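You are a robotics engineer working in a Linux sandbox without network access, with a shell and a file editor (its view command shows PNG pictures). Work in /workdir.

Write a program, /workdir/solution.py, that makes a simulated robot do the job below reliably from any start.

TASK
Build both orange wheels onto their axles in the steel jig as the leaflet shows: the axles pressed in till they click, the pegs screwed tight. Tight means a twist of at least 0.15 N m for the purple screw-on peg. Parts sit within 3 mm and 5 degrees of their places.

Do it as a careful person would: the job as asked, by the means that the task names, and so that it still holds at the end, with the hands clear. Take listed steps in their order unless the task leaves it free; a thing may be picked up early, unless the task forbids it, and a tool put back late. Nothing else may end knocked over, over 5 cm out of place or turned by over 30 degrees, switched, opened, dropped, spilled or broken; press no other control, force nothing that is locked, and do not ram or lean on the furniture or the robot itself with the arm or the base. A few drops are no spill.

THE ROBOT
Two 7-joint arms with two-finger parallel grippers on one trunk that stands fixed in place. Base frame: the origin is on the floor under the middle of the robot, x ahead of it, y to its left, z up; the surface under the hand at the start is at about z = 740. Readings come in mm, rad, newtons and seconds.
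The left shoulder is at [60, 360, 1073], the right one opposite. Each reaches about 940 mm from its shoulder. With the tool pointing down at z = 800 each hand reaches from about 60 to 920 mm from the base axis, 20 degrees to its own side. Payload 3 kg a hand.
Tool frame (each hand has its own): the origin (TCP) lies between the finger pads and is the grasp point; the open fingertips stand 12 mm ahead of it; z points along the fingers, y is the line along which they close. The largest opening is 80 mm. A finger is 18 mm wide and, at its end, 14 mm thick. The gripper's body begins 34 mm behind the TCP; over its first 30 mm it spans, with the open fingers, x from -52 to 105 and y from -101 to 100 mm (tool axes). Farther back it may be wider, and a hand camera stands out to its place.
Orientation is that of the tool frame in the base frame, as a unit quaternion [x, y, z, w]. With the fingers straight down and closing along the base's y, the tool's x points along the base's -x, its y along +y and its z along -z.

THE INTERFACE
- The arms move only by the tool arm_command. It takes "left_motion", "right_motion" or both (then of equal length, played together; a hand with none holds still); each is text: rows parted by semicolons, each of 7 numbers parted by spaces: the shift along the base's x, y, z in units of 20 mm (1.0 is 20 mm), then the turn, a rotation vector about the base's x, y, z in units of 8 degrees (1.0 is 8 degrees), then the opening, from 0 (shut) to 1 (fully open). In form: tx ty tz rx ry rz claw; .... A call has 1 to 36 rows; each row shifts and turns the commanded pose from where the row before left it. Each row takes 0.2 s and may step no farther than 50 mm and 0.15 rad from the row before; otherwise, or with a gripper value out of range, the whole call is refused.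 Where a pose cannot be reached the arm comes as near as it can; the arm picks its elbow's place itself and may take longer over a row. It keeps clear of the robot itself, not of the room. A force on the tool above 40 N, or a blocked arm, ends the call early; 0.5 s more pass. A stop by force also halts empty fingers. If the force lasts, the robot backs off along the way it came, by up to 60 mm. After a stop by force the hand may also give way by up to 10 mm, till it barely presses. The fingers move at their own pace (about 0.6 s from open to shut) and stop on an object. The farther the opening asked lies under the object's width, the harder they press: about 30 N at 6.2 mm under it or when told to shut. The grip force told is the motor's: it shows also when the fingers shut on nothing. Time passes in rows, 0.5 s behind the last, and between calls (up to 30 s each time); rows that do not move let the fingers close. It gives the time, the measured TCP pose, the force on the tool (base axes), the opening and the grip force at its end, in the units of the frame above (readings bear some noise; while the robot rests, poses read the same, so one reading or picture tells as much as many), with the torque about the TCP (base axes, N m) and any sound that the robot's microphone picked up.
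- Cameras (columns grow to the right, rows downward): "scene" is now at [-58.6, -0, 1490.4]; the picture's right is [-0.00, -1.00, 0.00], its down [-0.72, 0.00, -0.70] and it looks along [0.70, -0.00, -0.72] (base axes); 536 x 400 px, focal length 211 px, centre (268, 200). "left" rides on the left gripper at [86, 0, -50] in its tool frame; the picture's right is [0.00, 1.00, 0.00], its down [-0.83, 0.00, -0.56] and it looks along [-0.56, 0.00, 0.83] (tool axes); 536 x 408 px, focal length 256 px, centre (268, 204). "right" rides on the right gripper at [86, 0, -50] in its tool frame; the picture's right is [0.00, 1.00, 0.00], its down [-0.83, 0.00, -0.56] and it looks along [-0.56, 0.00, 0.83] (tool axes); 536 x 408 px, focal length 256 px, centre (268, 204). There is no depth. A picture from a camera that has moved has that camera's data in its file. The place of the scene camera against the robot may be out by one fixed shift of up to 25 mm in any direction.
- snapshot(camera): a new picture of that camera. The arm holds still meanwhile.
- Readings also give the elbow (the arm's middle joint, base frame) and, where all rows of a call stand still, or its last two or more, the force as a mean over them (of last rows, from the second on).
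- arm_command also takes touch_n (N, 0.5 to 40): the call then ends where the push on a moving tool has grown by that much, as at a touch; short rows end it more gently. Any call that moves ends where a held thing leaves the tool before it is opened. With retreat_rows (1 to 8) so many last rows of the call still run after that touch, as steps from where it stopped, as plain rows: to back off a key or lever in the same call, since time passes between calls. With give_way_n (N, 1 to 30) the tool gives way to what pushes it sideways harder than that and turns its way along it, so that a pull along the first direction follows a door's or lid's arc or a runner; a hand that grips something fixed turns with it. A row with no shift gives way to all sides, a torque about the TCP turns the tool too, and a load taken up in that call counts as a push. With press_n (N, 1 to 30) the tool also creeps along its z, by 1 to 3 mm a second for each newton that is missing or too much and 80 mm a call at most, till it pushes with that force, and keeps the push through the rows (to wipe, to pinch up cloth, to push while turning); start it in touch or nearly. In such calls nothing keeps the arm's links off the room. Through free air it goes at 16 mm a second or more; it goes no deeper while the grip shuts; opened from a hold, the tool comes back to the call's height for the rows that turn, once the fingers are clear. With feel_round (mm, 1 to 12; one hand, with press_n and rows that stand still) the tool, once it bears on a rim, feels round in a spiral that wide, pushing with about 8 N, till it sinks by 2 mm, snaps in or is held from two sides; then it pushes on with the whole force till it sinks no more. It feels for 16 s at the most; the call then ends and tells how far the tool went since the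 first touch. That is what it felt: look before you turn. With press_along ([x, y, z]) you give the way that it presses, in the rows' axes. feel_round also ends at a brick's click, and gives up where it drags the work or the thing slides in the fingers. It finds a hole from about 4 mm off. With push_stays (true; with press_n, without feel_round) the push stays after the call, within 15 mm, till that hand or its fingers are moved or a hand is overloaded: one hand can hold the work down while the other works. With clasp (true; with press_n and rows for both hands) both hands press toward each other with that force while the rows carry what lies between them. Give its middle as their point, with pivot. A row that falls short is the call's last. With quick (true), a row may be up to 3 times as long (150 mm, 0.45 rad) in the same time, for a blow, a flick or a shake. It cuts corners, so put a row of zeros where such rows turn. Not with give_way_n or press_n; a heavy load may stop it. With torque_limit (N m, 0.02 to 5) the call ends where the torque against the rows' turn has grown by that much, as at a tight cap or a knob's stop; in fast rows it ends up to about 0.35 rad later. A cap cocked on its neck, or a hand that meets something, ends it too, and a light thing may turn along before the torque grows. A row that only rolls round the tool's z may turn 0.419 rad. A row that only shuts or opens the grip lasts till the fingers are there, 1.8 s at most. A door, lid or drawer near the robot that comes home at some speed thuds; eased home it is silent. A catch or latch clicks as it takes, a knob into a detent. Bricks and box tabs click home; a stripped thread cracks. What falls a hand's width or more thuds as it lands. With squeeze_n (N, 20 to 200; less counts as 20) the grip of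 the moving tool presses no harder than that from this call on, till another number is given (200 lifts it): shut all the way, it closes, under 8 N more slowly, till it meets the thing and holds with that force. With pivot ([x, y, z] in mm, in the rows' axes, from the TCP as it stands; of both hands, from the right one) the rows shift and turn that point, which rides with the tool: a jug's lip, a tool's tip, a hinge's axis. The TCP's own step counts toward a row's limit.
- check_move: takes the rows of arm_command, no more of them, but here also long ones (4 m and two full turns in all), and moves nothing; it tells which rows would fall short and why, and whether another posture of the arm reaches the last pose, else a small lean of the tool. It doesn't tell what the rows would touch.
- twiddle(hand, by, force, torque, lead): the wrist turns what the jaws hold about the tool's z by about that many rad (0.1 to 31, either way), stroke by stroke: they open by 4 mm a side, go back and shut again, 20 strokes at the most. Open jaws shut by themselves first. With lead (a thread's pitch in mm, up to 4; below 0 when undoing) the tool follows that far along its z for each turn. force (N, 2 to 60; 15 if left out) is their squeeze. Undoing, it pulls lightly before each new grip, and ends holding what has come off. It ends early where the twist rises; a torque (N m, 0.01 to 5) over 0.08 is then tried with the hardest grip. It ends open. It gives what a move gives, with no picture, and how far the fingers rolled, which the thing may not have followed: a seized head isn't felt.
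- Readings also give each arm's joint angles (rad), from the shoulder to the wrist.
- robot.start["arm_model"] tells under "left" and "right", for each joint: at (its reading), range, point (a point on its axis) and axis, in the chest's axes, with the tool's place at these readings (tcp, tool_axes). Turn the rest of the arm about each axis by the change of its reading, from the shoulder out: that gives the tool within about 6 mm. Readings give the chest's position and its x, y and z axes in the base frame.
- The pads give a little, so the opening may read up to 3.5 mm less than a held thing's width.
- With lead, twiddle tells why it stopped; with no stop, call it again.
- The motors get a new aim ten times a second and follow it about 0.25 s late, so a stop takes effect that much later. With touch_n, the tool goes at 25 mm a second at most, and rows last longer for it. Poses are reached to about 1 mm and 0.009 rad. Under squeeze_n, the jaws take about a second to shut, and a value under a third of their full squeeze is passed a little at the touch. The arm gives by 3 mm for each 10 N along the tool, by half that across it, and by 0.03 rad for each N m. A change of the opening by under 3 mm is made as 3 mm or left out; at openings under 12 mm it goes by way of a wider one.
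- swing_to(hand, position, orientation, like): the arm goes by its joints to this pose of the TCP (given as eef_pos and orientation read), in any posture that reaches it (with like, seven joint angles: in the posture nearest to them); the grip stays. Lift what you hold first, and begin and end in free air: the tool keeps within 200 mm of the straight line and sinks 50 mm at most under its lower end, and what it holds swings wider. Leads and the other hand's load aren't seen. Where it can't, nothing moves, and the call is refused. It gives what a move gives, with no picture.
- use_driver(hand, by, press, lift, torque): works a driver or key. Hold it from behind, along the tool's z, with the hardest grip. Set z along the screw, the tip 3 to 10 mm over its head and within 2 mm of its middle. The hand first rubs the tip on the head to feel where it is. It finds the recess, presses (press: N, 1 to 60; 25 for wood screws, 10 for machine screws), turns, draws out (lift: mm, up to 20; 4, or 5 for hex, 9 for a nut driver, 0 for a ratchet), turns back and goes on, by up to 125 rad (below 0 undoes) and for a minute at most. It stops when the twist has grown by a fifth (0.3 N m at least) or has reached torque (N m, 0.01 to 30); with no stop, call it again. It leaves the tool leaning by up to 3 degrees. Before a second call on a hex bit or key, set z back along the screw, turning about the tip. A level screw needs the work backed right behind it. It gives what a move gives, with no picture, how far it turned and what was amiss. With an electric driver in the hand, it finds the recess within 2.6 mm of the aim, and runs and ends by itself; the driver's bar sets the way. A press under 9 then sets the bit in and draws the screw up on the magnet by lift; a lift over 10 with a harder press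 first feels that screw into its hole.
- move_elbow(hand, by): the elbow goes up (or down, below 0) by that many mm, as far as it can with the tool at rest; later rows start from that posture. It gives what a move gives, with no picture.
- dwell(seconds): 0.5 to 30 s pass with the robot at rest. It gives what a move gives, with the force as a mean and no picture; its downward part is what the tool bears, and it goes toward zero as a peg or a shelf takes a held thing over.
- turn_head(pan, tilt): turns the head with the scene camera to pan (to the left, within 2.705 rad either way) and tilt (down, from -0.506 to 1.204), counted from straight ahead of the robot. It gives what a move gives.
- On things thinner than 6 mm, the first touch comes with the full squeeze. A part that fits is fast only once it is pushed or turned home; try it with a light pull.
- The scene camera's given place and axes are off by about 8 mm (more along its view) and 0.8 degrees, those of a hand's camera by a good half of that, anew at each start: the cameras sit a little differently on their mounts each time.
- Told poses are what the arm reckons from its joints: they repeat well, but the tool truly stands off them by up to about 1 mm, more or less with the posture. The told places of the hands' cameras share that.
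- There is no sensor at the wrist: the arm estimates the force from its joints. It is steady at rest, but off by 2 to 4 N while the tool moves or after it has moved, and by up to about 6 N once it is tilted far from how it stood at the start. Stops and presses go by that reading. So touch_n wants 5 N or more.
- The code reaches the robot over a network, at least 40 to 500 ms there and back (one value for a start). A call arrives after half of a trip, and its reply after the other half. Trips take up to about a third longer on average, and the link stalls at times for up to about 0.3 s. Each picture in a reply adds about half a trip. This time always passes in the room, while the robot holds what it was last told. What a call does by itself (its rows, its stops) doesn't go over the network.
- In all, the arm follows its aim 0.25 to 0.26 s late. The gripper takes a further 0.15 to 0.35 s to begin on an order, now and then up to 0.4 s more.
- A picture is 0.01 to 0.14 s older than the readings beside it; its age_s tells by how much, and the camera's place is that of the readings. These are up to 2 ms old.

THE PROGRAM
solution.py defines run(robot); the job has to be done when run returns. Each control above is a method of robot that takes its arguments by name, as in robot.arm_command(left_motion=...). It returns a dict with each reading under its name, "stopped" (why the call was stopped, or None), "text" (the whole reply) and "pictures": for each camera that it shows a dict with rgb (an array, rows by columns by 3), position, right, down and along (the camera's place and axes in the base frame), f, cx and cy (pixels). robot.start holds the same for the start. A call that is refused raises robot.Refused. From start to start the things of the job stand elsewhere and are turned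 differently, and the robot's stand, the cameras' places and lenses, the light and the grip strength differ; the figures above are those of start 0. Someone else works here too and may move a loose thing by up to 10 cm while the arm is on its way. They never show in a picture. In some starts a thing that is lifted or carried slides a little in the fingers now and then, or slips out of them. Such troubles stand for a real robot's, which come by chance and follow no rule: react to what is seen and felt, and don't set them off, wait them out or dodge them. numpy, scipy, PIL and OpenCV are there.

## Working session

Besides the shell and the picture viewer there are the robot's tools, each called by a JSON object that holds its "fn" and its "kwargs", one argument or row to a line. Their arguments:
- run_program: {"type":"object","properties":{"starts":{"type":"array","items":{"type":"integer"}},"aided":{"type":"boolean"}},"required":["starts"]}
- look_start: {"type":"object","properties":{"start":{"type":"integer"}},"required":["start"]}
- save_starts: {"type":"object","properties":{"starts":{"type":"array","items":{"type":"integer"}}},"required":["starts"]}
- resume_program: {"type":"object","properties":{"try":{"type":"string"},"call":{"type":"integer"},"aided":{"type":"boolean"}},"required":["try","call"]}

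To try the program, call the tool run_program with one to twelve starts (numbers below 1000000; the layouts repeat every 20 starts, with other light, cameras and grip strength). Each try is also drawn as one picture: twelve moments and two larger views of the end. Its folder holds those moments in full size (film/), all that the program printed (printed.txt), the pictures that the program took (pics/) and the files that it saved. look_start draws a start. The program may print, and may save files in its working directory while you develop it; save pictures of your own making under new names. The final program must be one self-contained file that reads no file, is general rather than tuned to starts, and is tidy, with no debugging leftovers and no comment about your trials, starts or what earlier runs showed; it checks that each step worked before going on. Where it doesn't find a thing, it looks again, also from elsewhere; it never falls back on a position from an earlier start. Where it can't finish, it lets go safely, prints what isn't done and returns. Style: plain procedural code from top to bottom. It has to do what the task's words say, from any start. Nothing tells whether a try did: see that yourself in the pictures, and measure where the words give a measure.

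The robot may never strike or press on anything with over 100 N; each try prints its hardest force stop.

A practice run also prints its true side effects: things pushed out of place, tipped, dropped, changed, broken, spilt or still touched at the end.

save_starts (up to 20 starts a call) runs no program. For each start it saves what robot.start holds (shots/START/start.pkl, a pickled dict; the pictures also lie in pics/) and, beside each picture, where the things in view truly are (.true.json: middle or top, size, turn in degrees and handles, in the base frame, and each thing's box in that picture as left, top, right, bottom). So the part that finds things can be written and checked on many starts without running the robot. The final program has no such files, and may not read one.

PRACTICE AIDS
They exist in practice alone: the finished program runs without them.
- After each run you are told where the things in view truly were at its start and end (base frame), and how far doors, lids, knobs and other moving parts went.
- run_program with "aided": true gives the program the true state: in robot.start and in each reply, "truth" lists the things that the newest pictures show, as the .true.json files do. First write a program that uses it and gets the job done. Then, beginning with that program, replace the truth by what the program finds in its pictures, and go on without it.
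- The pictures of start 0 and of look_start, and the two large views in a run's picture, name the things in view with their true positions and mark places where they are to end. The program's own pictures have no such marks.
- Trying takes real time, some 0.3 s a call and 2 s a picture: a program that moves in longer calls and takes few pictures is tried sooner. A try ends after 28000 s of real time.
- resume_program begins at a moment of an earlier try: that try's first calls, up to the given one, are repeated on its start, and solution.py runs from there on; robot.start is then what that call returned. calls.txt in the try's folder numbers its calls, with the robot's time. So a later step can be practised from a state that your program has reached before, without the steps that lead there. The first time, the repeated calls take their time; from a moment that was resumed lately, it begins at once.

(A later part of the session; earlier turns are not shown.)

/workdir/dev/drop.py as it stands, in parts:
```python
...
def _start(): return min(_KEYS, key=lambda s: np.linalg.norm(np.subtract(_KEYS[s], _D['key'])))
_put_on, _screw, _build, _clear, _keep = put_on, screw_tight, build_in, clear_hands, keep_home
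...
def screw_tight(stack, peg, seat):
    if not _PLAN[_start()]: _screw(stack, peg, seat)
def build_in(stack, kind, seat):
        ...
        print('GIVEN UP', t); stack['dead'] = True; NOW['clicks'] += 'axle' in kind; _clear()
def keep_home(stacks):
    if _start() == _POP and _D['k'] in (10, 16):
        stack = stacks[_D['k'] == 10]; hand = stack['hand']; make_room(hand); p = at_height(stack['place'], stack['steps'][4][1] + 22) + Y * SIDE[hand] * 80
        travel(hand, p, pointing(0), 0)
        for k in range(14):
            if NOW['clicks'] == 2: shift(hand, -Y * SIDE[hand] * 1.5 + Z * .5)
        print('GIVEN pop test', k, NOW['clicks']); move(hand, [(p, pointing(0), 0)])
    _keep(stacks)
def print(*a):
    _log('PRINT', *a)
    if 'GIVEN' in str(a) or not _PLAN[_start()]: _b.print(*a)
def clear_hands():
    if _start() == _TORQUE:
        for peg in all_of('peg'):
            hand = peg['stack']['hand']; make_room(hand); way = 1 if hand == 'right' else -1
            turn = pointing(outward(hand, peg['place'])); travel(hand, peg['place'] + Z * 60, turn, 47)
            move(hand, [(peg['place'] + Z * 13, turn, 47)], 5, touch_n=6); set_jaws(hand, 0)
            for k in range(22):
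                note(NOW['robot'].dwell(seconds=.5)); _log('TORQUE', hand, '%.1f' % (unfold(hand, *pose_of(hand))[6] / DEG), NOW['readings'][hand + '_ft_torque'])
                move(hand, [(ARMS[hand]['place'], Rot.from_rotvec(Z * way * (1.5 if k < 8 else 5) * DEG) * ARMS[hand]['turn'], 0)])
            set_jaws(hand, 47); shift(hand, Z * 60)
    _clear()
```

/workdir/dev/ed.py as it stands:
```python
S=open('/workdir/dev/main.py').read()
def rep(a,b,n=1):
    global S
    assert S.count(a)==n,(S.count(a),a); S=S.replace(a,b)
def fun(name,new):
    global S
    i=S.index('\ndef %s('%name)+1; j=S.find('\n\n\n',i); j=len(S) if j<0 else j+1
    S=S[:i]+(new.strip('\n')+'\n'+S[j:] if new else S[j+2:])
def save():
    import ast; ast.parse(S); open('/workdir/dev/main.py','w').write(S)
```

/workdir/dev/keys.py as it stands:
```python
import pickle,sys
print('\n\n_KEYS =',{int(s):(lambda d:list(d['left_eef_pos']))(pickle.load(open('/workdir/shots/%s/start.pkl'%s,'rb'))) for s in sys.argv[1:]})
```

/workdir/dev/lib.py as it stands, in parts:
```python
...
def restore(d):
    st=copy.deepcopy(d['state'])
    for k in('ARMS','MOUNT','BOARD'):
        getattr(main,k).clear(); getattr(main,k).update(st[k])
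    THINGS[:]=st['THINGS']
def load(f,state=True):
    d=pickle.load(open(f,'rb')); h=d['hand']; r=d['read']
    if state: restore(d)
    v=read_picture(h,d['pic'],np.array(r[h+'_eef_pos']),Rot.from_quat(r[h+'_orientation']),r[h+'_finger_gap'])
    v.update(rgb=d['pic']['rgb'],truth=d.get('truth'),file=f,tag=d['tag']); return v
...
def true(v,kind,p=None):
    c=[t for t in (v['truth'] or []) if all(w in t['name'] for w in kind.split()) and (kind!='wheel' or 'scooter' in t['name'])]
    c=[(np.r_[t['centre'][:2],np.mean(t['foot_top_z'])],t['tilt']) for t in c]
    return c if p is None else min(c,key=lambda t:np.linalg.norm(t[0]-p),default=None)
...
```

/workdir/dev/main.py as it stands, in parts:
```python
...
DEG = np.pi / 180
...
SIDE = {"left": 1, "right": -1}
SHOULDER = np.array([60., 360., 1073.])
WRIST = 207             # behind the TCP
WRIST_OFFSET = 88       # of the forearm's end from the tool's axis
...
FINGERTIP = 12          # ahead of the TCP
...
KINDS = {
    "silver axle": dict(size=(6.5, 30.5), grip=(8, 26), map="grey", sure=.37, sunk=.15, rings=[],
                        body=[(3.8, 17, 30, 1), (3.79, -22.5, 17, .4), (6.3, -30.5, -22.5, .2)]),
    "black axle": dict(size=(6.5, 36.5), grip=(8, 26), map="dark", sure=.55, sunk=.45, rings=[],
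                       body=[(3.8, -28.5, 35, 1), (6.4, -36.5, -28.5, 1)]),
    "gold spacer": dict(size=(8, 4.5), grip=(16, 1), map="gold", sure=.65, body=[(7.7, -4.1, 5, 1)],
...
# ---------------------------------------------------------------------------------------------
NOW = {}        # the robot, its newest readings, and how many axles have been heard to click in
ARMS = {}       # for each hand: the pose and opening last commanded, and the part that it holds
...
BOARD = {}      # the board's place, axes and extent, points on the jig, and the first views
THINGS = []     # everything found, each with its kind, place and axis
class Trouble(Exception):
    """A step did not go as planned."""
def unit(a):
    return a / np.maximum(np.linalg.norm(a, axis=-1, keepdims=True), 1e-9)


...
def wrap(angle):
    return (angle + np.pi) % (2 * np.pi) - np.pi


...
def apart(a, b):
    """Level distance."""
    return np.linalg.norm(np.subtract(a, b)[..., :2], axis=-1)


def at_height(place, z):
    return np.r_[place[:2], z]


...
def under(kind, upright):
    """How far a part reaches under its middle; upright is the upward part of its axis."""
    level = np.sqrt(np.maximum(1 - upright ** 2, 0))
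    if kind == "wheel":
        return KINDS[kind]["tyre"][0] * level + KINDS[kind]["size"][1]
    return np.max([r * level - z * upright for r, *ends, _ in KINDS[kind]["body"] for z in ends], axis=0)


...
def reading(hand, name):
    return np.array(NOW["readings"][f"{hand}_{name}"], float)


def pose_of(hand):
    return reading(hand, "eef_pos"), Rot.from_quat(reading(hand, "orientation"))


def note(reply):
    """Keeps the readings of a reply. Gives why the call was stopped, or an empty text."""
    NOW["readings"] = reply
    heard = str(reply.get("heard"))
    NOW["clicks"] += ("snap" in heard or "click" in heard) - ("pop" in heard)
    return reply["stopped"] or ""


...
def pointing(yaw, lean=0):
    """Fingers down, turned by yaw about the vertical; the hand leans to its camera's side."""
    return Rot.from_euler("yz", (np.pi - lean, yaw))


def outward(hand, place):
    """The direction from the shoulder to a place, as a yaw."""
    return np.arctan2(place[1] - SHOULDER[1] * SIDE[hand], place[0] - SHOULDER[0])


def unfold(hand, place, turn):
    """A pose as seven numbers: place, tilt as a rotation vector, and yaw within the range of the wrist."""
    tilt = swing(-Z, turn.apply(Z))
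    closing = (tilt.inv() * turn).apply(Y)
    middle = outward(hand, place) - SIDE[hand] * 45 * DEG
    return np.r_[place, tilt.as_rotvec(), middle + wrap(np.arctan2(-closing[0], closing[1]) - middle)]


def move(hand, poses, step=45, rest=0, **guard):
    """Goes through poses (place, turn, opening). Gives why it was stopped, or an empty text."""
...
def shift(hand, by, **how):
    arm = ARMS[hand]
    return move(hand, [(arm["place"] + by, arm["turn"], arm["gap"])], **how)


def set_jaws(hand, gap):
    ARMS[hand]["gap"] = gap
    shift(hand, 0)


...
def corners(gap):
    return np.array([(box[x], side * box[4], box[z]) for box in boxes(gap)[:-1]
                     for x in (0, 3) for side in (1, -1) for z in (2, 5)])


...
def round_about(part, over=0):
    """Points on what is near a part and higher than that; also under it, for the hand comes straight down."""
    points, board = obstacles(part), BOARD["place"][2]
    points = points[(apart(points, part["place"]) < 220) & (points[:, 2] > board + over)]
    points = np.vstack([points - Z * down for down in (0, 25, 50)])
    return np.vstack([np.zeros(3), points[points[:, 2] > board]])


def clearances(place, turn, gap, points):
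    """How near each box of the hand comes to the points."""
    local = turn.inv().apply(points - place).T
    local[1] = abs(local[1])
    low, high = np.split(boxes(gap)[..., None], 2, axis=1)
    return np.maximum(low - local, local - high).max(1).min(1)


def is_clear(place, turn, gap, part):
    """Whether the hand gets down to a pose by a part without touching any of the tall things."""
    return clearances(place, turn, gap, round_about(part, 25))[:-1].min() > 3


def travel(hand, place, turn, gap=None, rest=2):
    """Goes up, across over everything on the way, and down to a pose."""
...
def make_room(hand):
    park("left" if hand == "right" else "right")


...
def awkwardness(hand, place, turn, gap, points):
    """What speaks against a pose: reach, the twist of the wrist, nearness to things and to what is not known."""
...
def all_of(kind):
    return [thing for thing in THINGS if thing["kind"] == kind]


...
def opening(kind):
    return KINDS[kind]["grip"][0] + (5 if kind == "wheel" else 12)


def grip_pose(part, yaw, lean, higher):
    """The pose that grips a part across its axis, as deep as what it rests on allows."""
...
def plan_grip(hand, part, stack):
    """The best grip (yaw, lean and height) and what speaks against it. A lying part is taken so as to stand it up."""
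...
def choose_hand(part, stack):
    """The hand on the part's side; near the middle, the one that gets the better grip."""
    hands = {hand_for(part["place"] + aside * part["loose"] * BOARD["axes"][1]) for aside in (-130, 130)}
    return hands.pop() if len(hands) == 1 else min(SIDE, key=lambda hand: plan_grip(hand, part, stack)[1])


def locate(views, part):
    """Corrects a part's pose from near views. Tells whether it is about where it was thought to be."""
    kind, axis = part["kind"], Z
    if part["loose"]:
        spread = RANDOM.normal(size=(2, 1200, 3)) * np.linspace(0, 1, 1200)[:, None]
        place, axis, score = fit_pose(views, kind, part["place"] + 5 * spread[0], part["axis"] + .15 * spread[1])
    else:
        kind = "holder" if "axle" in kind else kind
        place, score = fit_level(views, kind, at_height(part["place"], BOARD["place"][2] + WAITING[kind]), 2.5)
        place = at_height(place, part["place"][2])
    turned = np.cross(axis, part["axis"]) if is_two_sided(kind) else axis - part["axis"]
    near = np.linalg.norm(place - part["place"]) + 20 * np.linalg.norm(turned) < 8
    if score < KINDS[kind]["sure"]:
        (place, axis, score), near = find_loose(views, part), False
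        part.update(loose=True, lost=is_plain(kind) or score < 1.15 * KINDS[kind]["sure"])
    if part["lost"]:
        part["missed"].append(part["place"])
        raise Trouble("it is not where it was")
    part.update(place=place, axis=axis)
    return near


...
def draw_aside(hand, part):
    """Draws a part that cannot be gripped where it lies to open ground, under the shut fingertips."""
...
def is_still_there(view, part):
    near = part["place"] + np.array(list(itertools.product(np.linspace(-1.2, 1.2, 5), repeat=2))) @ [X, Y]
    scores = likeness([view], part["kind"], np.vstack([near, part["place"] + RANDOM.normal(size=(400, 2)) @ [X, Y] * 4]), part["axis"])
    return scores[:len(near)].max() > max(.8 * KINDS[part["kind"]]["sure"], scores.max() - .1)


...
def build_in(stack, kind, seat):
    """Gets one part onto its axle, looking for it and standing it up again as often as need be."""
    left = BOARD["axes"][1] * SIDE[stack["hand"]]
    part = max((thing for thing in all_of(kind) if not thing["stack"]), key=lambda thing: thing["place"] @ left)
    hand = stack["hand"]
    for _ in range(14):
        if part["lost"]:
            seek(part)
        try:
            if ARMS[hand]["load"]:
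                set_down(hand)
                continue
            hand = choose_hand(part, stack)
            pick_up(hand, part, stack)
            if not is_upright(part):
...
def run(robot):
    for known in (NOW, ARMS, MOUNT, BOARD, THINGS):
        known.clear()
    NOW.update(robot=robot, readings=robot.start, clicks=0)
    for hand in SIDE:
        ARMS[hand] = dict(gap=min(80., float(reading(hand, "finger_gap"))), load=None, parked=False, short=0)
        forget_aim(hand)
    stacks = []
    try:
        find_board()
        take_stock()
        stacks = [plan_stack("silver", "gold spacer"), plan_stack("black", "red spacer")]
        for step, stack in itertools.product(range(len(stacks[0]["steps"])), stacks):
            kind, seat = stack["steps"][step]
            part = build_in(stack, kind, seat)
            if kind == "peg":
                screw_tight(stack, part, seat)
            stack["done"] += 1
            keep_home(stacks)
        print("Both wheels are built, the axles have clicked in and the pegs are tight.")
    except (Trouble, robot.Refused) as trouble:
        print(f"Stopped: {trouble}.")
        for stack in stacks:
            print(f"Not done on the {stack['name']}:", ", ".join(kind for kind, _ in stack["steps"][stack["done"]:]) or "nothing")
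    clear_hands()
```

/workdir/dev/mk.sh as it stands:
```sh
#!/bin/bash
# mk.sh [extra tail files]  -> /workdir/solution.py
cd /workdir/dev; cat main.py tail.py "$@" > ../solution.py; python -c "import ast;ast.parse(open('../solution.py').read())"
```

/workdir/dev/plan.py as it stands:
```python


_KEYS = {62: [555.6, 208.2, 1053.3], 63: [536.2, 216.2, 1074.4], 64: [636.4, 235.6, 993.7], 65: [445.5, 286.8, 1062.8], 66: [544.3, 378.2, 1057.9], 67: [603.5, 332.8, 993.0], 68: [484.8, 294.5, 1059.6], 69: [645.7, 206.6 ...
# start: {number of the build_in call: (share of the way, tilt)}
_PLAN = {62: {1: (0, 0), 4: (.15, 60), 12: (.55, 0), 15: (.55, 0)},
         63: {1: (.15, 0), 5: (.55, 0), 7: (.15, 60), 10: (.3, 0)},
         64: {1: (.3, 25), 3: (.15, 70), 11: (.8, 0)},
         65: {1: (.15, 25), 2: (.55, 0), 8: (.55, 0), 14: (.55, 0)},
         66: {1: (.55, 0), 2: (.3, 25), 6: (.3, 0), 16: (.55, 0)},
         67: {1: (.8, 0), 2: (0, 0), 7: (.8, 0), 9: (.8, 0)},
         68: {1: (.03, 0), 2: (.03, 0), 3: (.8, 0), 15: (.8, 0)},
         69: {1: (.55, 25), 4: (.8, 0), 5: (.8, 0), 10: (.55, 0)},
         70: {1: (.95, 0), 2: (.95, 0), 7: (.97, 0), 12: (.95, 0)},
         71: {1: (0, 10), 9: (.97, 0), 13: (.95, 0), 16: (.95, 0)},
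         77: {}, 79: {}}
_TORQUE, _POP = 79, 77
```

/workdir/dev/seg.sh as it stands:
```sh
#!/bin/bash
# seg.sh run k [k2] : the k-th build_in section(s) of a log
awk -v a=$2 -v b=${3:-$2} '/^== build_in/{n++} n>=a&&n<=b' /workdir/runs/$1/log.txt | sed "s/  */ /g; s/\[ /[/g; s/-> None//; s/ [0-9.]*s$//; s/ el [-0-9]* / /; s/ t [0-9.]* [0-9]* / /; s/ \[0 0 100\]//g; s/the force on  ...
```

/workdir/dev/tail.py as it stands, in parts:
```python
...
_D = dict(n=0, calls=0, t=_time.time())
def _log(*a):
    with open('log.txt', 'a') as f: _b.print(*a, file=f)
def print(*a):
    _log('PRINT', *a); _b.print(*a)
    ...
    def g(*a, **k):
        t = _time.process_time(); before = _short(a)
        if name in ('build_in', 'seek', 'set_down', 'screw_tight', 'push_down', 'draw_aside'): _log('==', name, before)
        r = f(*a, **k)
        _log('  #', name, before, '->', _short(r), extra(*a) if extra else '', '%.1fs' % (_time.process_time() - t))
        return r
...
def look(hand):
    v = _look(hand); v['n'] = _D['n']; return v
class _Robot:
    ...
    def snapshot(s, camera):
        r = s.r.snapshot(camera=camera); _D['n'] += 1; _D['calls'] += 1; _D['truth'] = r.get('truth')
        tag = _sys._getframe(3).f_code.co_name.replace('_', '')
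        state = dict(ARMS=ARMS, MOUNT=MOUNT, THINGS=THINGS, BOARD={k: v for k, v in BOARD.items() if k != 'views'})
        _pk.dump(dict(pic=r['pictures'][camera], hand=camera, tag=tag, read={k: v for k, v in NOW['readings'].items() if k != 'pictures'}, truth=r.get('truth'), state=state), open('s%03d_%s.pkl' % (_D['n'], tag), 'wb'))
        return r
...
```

```bash
cd /workdir/dev && export OMP_NUM_THREADS=1 OPENBLAS_NUM_THREADS=1 && grep -ho "the [a-z ]*blocked.*\|[a-z ]*blocked.*" ../runs/01*/log.txt | sort | uniq -c; python - <<'E'
from ed import *
fun('look_at','''
def come_down(hand, part, place, turn, gap):
    """Lowers the hand toward a part. By a loose one, where anything may stand, it feels its way."""
    guard = dict(touch_n=10) if part["loose"] else {}
    if move(hand, [(place, turn, gap)], 25, 2, **guard):
        raise Trouble("something is in the way of the hand")


def look_closely(hand, part, place, turn):
    """Views of a part from over the pose that is to grip it; a loose one is seen from two sides."""
    twist = unfold(hand, place, turn)[6] - outward(hand, place) + SIDE[hand] * 45 * DEG
    aslant = turn * Rot.from_rotvec(Z * np.sign(twist) * 60 * DEG)
    views = []
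    for up, posture, gap in [(90, aslant, 70)] * part["loose"] + [(55, turn, 47)]:
        while not is_clear(place + Z * up, posture, gap, part):
            up += 10
        travel(hand, place + Z * (up + 40 * part["loose"]), posture, gap)
        if part["loose"]:
            come_down(hand, part, place + Z * up, posture, gap)
        views.append(look(hand))
    return views
''')
fun('pick_up','''
def reach_over(hand, part, stack):
    """Brings the open fingers just over a part. Gives the pose that grips it."""
    kind, gap = part["kind"], opening(part["kind"])
    for _ in range(5):
        if part["loose"] and len(part["hindered"]) > 1:
            break
        grip, _ = plan_grip(hand, part, stack)
        part["hindered"].append(grip_pose(part, *grip)[1])      # it counts as such until it has worked
        if locate(look_closely(hand, part, *grip_pose(part, *grip)), part):
            place, turn = grip_pose(part, *grip)
            if part["loose"] and not is_clear(place, turn, gap, part):
                break
            over = part["place"][2] + under(kind, -part["axis"][2]) + FINGERTIP
            come_down(hand, part, at_height(place, max(over, place[2]) + 8), turn, gap)
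            if not part["loose"] or is_still_there(look(hand), part):
                return place, turn
        part["hindered"].pop()
    else:
        raise Trouble("it does not keep still")
    draw_aside(hand, part)
    raise Trouble("it lay where the fingers had no room")


def pick_up(hand, part, stack):
    kind = part["kind"]
    width, gap = KINDS[kind]["grip"][0], opening(kind)
    make_room(hand)
    place, turn = reach_over(hand, part, stack)
    if move(hand, [(place, turn, gap)], 5, touch_n=6):
        if reading(hand, "eef_pos")[2] > place[2] + (2 if kind == "wheel" else 3.5):
            part["lost"] = len(part["hindered"]) > 1 and not part["loose"]
            raise Trouble("something is in the way of the fingers")
        shift(hand, Z * 1.5)
    set_jaws(hand, 0)
    if not -4.5 < reading(hand, "finger_gap") - width < 3:
        part["lost"] = True
        part["missed"] += [part["place"]] * int(reading(hand, "finger_gap") < 3)
        set_jaws(hand, gap)
        raise Trouble("the fingers did not close on it")
    tcp, turn = pose_of(hand)
    ARMS[hand]["load"] = dict(part=part, place=turn.inv().apply(part["place"] - tcp) * (1, 0, 1),
                              axis=unit(turn.inv().apply(part["axis"]) * (1, 0, 1)))
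    part.update(missed=[], hindered=[])
''')
rep('''        part["missed"].append(part["place"])
        raise Trouble("it is not where it was")''','''        part.update(missed=part["missed"] + [part["place"]], hindered=[])
        raise Trouble("it is not where it was")''')
rep('''    heard = str(reply.get("heard"))
''','''    heard, stopped = str(reply.get("heard")), reply["stopped"] or ""
''')
rep('''    return reply["stopped"] or ""
''','''    NOW["knocks"] += "passed its limit" in stopped or "blocked" in stopped
    return stopped
''')
rep('''# the robot, its newest readings, and how many axles have been heard to click in''','''# the robot, its newest readings, how many axles have clicked in, how often it has run into something''')
rep('''clicks=0)''','''clicks=0, knocks=0)''')
rep('''    for _ in range(14):
        if part["lost"]:''','''    for _ in range(16):
        if NOW["knocks"] > 4:
            raise Trouble("the arms keep running into something")
        if part["lost"]:''')
save()
E
sed -i "s/tag = _sys._getframe(3).f_code.co_name.replace('_', '')/tag = _sys._getframe(3).f_code.co_name.replace('_', '')/" tail.py
cat > t10.py <<'E'
# Monte Carlo: peg grips with the stacks built
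from lib import *
import json
from multiprocessing import Pool
d=pickle.load(open(sorted(glob.glob('/workdir/runs/014_start62/s073*'))[0],'rb'))
def setup(shift):
    restore(d)
    for t in THINGS:
        t['place']=t['place']+shift
    for s in {id(t['stack']):t['stack'] for t in THINGS if t['stack']}.values(): s['place']=s['place']+shift
    BOARD['place']=BOARD['place']+shift; BOARD['jig']=BOARD['jig']+shift
    return [t['stack'] for t in all_of('silver socket')+all_of('black socket')]
def layout(k):
    T=sum([json.load(open(f)) if isinstance(json.load(open(f)),list) else json.load(open(f))['things'] for f in glob.glob('/workdir/shots/%d/pics/*.true.json'%k)],[])
    W=[t for t in T if 'scooter' in t['name']]; w=(np.max([t['centre'] for t in W],0)+np.min([t['centre'] for t in W],0))/2
    P={tuple(t['centre']):t for t in T if 'peg' in t['name']}
    st=setup((w-[746,36,0])*(1,1,0)); o='%d'%k
    P=sorted(P.values(),key=lambda t:-t['centre'][1]); pegs=all_of('peg')
    for t,p in zip(P,pegs):
        a=t['turn']*DEG if 'turn' in t else [v for n,v in t.items() if 'yaw' in n or 'turn' in n][0]*DEG
        p.update(place=np.array(t['centre'],float),axis=Z if t['tilt']<5 else np.array([-np.sin(a),np.cos(a),0]),loose=True,hindered=[])
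    for s,p in zip(st,pegs[:len(P)]):
        h=choose_hand(p,s); g,c=plan_grip(h,p,s); pl,tu=grip_pose(p,*g)
        o+=' | %s %s yaw %.0f lean %.0f cost %.0f clear %.1f'%(h,p['place']-s['place'],wrap(g[0]-outward(h,pl))/DEG,g[1]/DEG,c,clearances(pl,tu,47,round_about(p,25))[:-1].min())
        p.update(place=at_height(s['place'],848),axis=Z,stack=s)
    return o
for o in Pool(2).imap(layout,range(20)): print(o)
E
python t10.py
```

```text
      7  the arm was blocked (forearm on something outside); the comm
      4  the arm was blocked; the commanded pose is now the measured 
0 | left [117.1 304.8  -6.6] yaw 75 lean 0 cost 5 clear 772.0 | right [  12.9 -280.2   -6.6] yaw -60 lean 0 cost 4 clear 772.0
1 | left [-27.9 302.8  -6.6] yaw 75 lean 0 cost 5 clear 772.0 | right [  17.9 -308.2   -6.6] yaw -90 lean 0 cost 6 clear 772.0
2 | left [-90.9 233.8  -6.6] yaw 0 lean 0 cost 0 clear 74.4 | right [  29.9 -265.2   -6.6] yaw 0 lean 0 cost 1 clear 110.9
3 | left [91.1 28.8 -6.6] yaw -135 lean 8 cost 17 clear 8.3 | right [  29.9 -265.2   -6.6] yaw 0 lean 0 cost 1 clear 110.9
4 | left [127.1  35.8  -6.6] yaw -105 lean 0 cost 7 clear 13.8 | right [  68.9 -308.2   -6.6] yaw -75 lean 0 cost 5 clear 772.0
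5 | left [126.1 348.8 -24.6] yaw -179 lean -32 cost 136 clear 798.0 | right [  29.9 -265.2   -6.6] yaw 0 lean 0 cost 1 clear 110.7
6 | left [92.1 39.8 -6.6] yaw -120 lean 8 cost 16 clear 8.2 | right [  75.9 -354.2  -24.6] yaw 16 lean -32 cost 81 clear 665.2
7 | left [ -0.9 288.8  -6.6] yaw 60 lean 0 cost 4 clear 772.0 | right [   4.9 -265.2   -6.6] yaw 0 lean 0 cost 1 clear 108.4
8 | left [  9.1 276.8  -6.6] yaw 45 lean 0 cost 3 clear 772.0 | right [ 155.9 -306.2   -6.6] yaw -60 lean 0 cost 10 clear 772.0
9 | left [ 30.1 264.8  -6.6] yaw 0 lean 0 cost 1 clear 110.9 | right [  29.9 -254.2   -6.6] yaw 0 lean 0 cost 0 clear 99.0
10 | left [ 10.1 259.8  -6.6] yaw 0 lean 0 cost 0 clear 102.3 | right [   4.9 -286.2   -6.6] yaw -60 lean 0 cost 4 clear 772.0
11 | left [-51.9 303.8  -6.6] yaw 90 lean 0 cost 6 clear 772.0 | right [ 107.9 -308.2   -6.6] yaw -75 lean 0 cost 5 clear 772.0
12 | left [-141.9  257.8  -24.6] yaw -0 lean 24 cost 37 clear 710.4 | right [  17.9 -298.2   -6.6] yaw -75 lean 0 cost 5 clear 772.0
13 | left [-146.9  299.8  -24.6] yaw 0 lean -32 cost 63 clear 865.2 | right [  29.9 -265.2   -6.6] yaw 0 lean 0 cost 1 clear 110.9
14 | left [  9.1 285.8  -6.6] yaw 75 lean 0 cost 5 clear 772.0 | right [  31.9 -241.2   -6.6] yaw -30 lean 0 cost 2 clear 67.0
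15 | left [92.1 46.8 -6.6] yaw -120 lean 8 cost 16 clear 8.8 | right [-142.1  -23.2  -24.6] yaw -1 lean 24 cost 36 clear 50.7
16 | left [-97.9 199.8  -6.6] yaw 0 lean 0 cost 0 clear 48.5 | right [   8.9 -274.2   -6.6] yaw 0 lean 0 cost 3 clear 117.8
17 | left [-50.9 356.8 -24.6] yaw -1 lean -32 cost 82 clear 602.5 | right [  52.9 -309.2   -6.6] yaw -75 lean 0 cost 5 clear 772.0
18 | left [78.1 51.8 -6.6] yaw -105 lean 8 cost 16 clear 7.8 | right [   9.9 -253.2   -6.6] yaw 0 lean 0 cost 0 clear 96.6
19 | left [ 62.1 348.8 -24.6] yaw 1 lean 16 cost 49 clear 612.2 | right [  14.9 -307.2   -6.6] yaw -75 lean 0 cost 5 clear 772.0
```

```bash
cd /workdir/dev && export OMP_NUM_THREADS=1 OPENBLAS_NUM_THREADS=1 && cat > t11.py <<'E'
from lib import *
load(glob.glob('/workdir/runs/014_start65/s*_puton.pkl')[-1])
p=max(all_of('peg'),key=lambda t:t['place'][1]); print(p['place'],p['axis'],BOARD['place'],BOARD['low'],BOARD['high'])
for t in THINGS:
    if t['kind'] in('wheel','bearing','core tube','red spacer','black axle'): t['lost']=True
pts=round_about(p)
for yaw in (90,-90):
  for lean in (24,16,8,0,-8,-16,-24,-32,-40):
    pl,tu=grip_pose(p,yaw*DEG,lean*DEG,0); held=tu.inv().apply(p['axis']); f=tu.apply(Z); w=pl-WRIST*f; arm=w-SHOULDER
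    print(yaw,lean,'slant %.0f'%(np.arctan2(held[0],-held[2])/DEG),'awk %.0f'%awkwardness('left',pl,tu,47,pts),'stretch %.0f'%np.linalg.norm(arm-WRIST_OFFSET*unit(arm-f*(arm@f))),'wrist',w,'maxy %.0f'%(pl+tu.apply(corners(47)))[:,1].max())
E
python t11.py; W=170 ./seg.sh 011_start45 15 | grep "#" | head -12;  W=170 ./seg.sh 014_start77 15 | grep "# p\|PRINT" ; W=170 ./seg.sh 014_start79 15 | grep "# p\|PRINT"
```

```text
[842.1 506.7 756.8] [0.1 1.  0. ] [844.   86.6 751.5] [-230.2 -389.3] [ 63.2 391.9]
90 24 slant -113 awk 249 stretch 706 wrist [838.5 434.6 946.1] maxy 554
90 16 slant -105 awk 176 stretch 709 wrist [839.8 461.7 955.9] maxy 561
90 8 slant -97 awk 232 stretch 713 wrist [841.3 489.9 961.9] maxy 575
90 0 slant -89 awk 322 stretch 719 wrist [842.7 518.7 963.9] maxy 592
90 -8 slant -81 awk 427 stretch 726 wrist [844.2 547.4 961.9] maxy 633
90 -16 slant -73 awk 545 stretch 735 wrist [845.6 575.6 955.9] maxy 672
90 -24 slant -65 awk 682 stretch 745 wrist [847.  602.7 946.1] maxy 708
90 -32 slant -57 awk 829 stretch 757 wrist [848.3 628.2 932.5] maxy 740
90 -40 slant -49 awk 1040 stretch 769 wrist [849.5 651.5 915.5] maxy 768
-90 24 slant 65 awk 691 stretch 745 wrist [847.  602.7 946.1] maxy 708
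-90 16 slant 73 awk 562 stretch 735 wrist [845.6 575.6 955.9] maxy 672
-90 8 slant 81 awk 443 stretch 726 wrist [844.2 547.4 961.9] maxy 635
-90 0 slant 89 awk 337 stretch 719 wrist [842.7 518.7 963.9] maxy 625
-90 -8 slant 97 awk 246 stretch 713 wrist [841.3 489.9 961.9] maxy 619
-90 -16 slant 105 awk 188 stretch 709 wrist [839.8 461.7 955.9] maxy 612
-90 -24 slant 113 awk 158 stretch 706 wrist [838.5 434.6 946.1] maxy 602
-90 -32 slant 121 awk 144 stretch 705 wrist [837.2 409.1 932.5] maxy 591
-90 -40 slant 129 awk 207 stretch 706 wrist [836.  385.8 915.5] maxy 579
 # plan_grip (left <peg [843. 505.8 757. ] [5 100 2]> <silver [714.9 155.9]>) -> (3.33 -0.56 0)
 # locate ((v55 v56) <peg [843. 505.8 757. ] [5 100 2]>) -> 3.33 <peg [842.4 504. 758.4] [7 100 -3]> 1.10 TRUE [842. 505. 756.5] tilt 90
 # is_still_there (v57 <peg [842.4 504. 758.4] [7 100 -3]>) -> True
 # pick_up (left <peg [843. 505.8 757. ] [5 100 2]> <silver [714.9 155.9]>)  [-9.6 -0. -7.2] 123.5 deg
 # set_down (left) 
 # find_loose ((v58) <peg [489.3 149.3 762.7]>) -> ([490.8 159.6 757.5] [-0. 1. -0.] 1.25)
 # seek (<peg [489.3 149.3 762.7]>)  <peg [490.8 159.6 757.5] [-4 100 -3]>TRUE [491. 160. 756.5] tilt 90
 # plan_grip (left <peg [490.8 159.6 757.5] [-4 100 -3]> <silver [714.9 155.9]>) -> (-0.44 0.42 0)
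 # locate ((v59 v60) <peg [490.8 159.6 757.5] [-4 100 -3]>) -> 0.94 <peg [490.8 159.4 757.3] [-4 100 0]> 1.21 TRUE [491. 160. 756.5] tilt 90
 # is_still_there (v61 <peg [490.8 159.4 757.3] [-4 100 0]>) -> True
 # pick_up (left <peg [490.8 159.6 757.5] [-4 100 -3]> <silver [714.9 155.9]>)  [-11.2 0. 4.8] 65.9 deg
 # set_down (left) 
 # plan_grip (left <peg [615.4 364.2 757. ] [-8 100 1]> <silver [666.2 7. ]>) -> (0.01 -0.56 0)
 # pick_up (left <peg [615.4 364.2 757. ] [-8 100 1]> <silver [666.2 7. ]>)  [-10.3 -0. -6.1] 123.1 deg
 # plan_grip (left <peg [476.3 -4.5 756.9] [20 98 0]> <silver [666.2 7. ]>) -> (-0.72 0.28 0)
 # pick_up (left <peg [476.3 -4.5 756.9] [20 98 0]> <silver [666.2 7. ]>)  [-11. -0. 3.6] 73.7 deg
 # plan_grip (left <peg [440.2 -6.3 762.7]> <silver [666.2 7. ]>) -> (-0.77 0.00 0)
 # pick_up (left <peg [440.2 -6.3 762.7]> <silver [666.2 7. ]>)  [0.2 0. 8.6] -0.3 deg
 # plan_grip (left <peg [628.4 354.9 757.1] [4 100 2]> <silver [565.9 6.1]>) -> (3.13 -0.56 0)
 # pick_up (left <peg [628.4 354.9 757.1] [4 100 2]> <silver [565.9 6.1]>)  [-11.4 0. -6.5] 123.2 deg
 # plan_grip (left <peg [376.4 -4. 756.6] [33 94 0]> <silver [565.9 6.1]>) -> (-0.86 0.28 0)
 # pick_up (left <peg [376.4 -4. 756.6] [33 94 0]> <silver [565.9 6.1]>)  [-12. -0. 2.7] 74.2 deg
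PRINT The peg for the silver axle: it slipped out of the fingers.
 # plan_grip (left <peg [381.3 3.9 757.2] [35 94 -3]> <silver [565.9 6.1]>) -> (-0.84 0.28 0)
 # pick_up (left <peg [381.3 3.9 757.2] [35 94 -3]> <silver [565.9 6.1]>)  [-11.3 0. 3.3] 74.1 deg
 # plan_grip (left <peg [340.7 -4.4 762.4]> <silver [565.9 6.1]>) -> (-0.91 0.00 0)
 # pick_up (left <peg [340.7 -4.4 762.4]> <silver [565.9 6.1]>)  [-0.1 0. 9.7] -0.3 deg
```

```bash
cd /workdir/dev && python keys.py 62 63 64 65 66 67 68 69 70 71 77 79 > plan.py; cat >> plan.py <<'E'
_PLAN = {62: {1: (.05, 20), 2: (.05, -20)},
         63: {1: (.08, -25), 2: (.08, 20)},
         64: {1: (.3, 25), 2: (.015, 0), 3: (.15, 70)},
         65: {1: (.15, 25), 2: (.55, 0)},
         66: {1: (.55, 0), 2: (.3, 25)},
         67: {1: (.015, 0), 2: (.12, 0), 7: (.55, 0), 8: (.8, 0)},
         68: {1: (.03, 0), 2: (.03, 0), 3: (.8, 0)},
         69: {1: (.55, 25), 4: (.8, 0)},
         70: {11: (.55, 0), 12: (.6, 0), 15: (.6, 20), 16: (.65, 0)},
         71: {1: (0, 10), 2: (0, 10)},
         77: {16: (0, 0)}, 79: {}}
_TORQUE, _POP = 79, 77
E
python - <<'E'
S=open('drop.py').read()
i=S.index('def keep_home'); j=S.index('def print')
S=S[:i]+'''def keep_home(stacks):
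    if _start() == _POP and _D['k'] in (2, 10, 16):
        stack = stacks[_D['k'] == 10]; hand = stack['hand']; make_room(hand); p = at_height(stack['place'], stack['tip'] + (-3 if _D['k'] < 16 else 25))
        travel(hand, p, pointing(0), 50); set_jaws(hand, 0)
        for k in range(14):
            if NOW['clicks'] == 2: shift(hand, Z * 1)
        print('GIVEN pop test', NOW['clicks']); set_jaws(hand, 50); shift(hand, Z * 40)
    _keep(stacks)
'''+S[j:]
S=S.replace("if not _PLAN[_start()]: _screw","if _start() in (_POP, _TORQUE): _screw")
S=S.replace("way = 1 if hand == 'right' else -1","way = -1").replace("range(22)","range(14)")
S=S.replace("note(NOW['robot'].dwell(seconds=.5)); _log(","note(NOW['robot'].dwell(seconds=.5)); look(hand); _log(").replace("NOW['readings'][hand + '_ft_torque'])","NOW['readings'][hand + '_ft_torque'][2], [{k: v for k, v in t.items() if k not in ('size', 'centre') and 'box' not in k} for t in _D['truth'] if 'peg' in t['name'] and apart(t['centre'], peg['place']) < 20])")
open('drop.py','w').write(S)
E
./mk.sh plan.py drop.py
```

```text
(no output)
```

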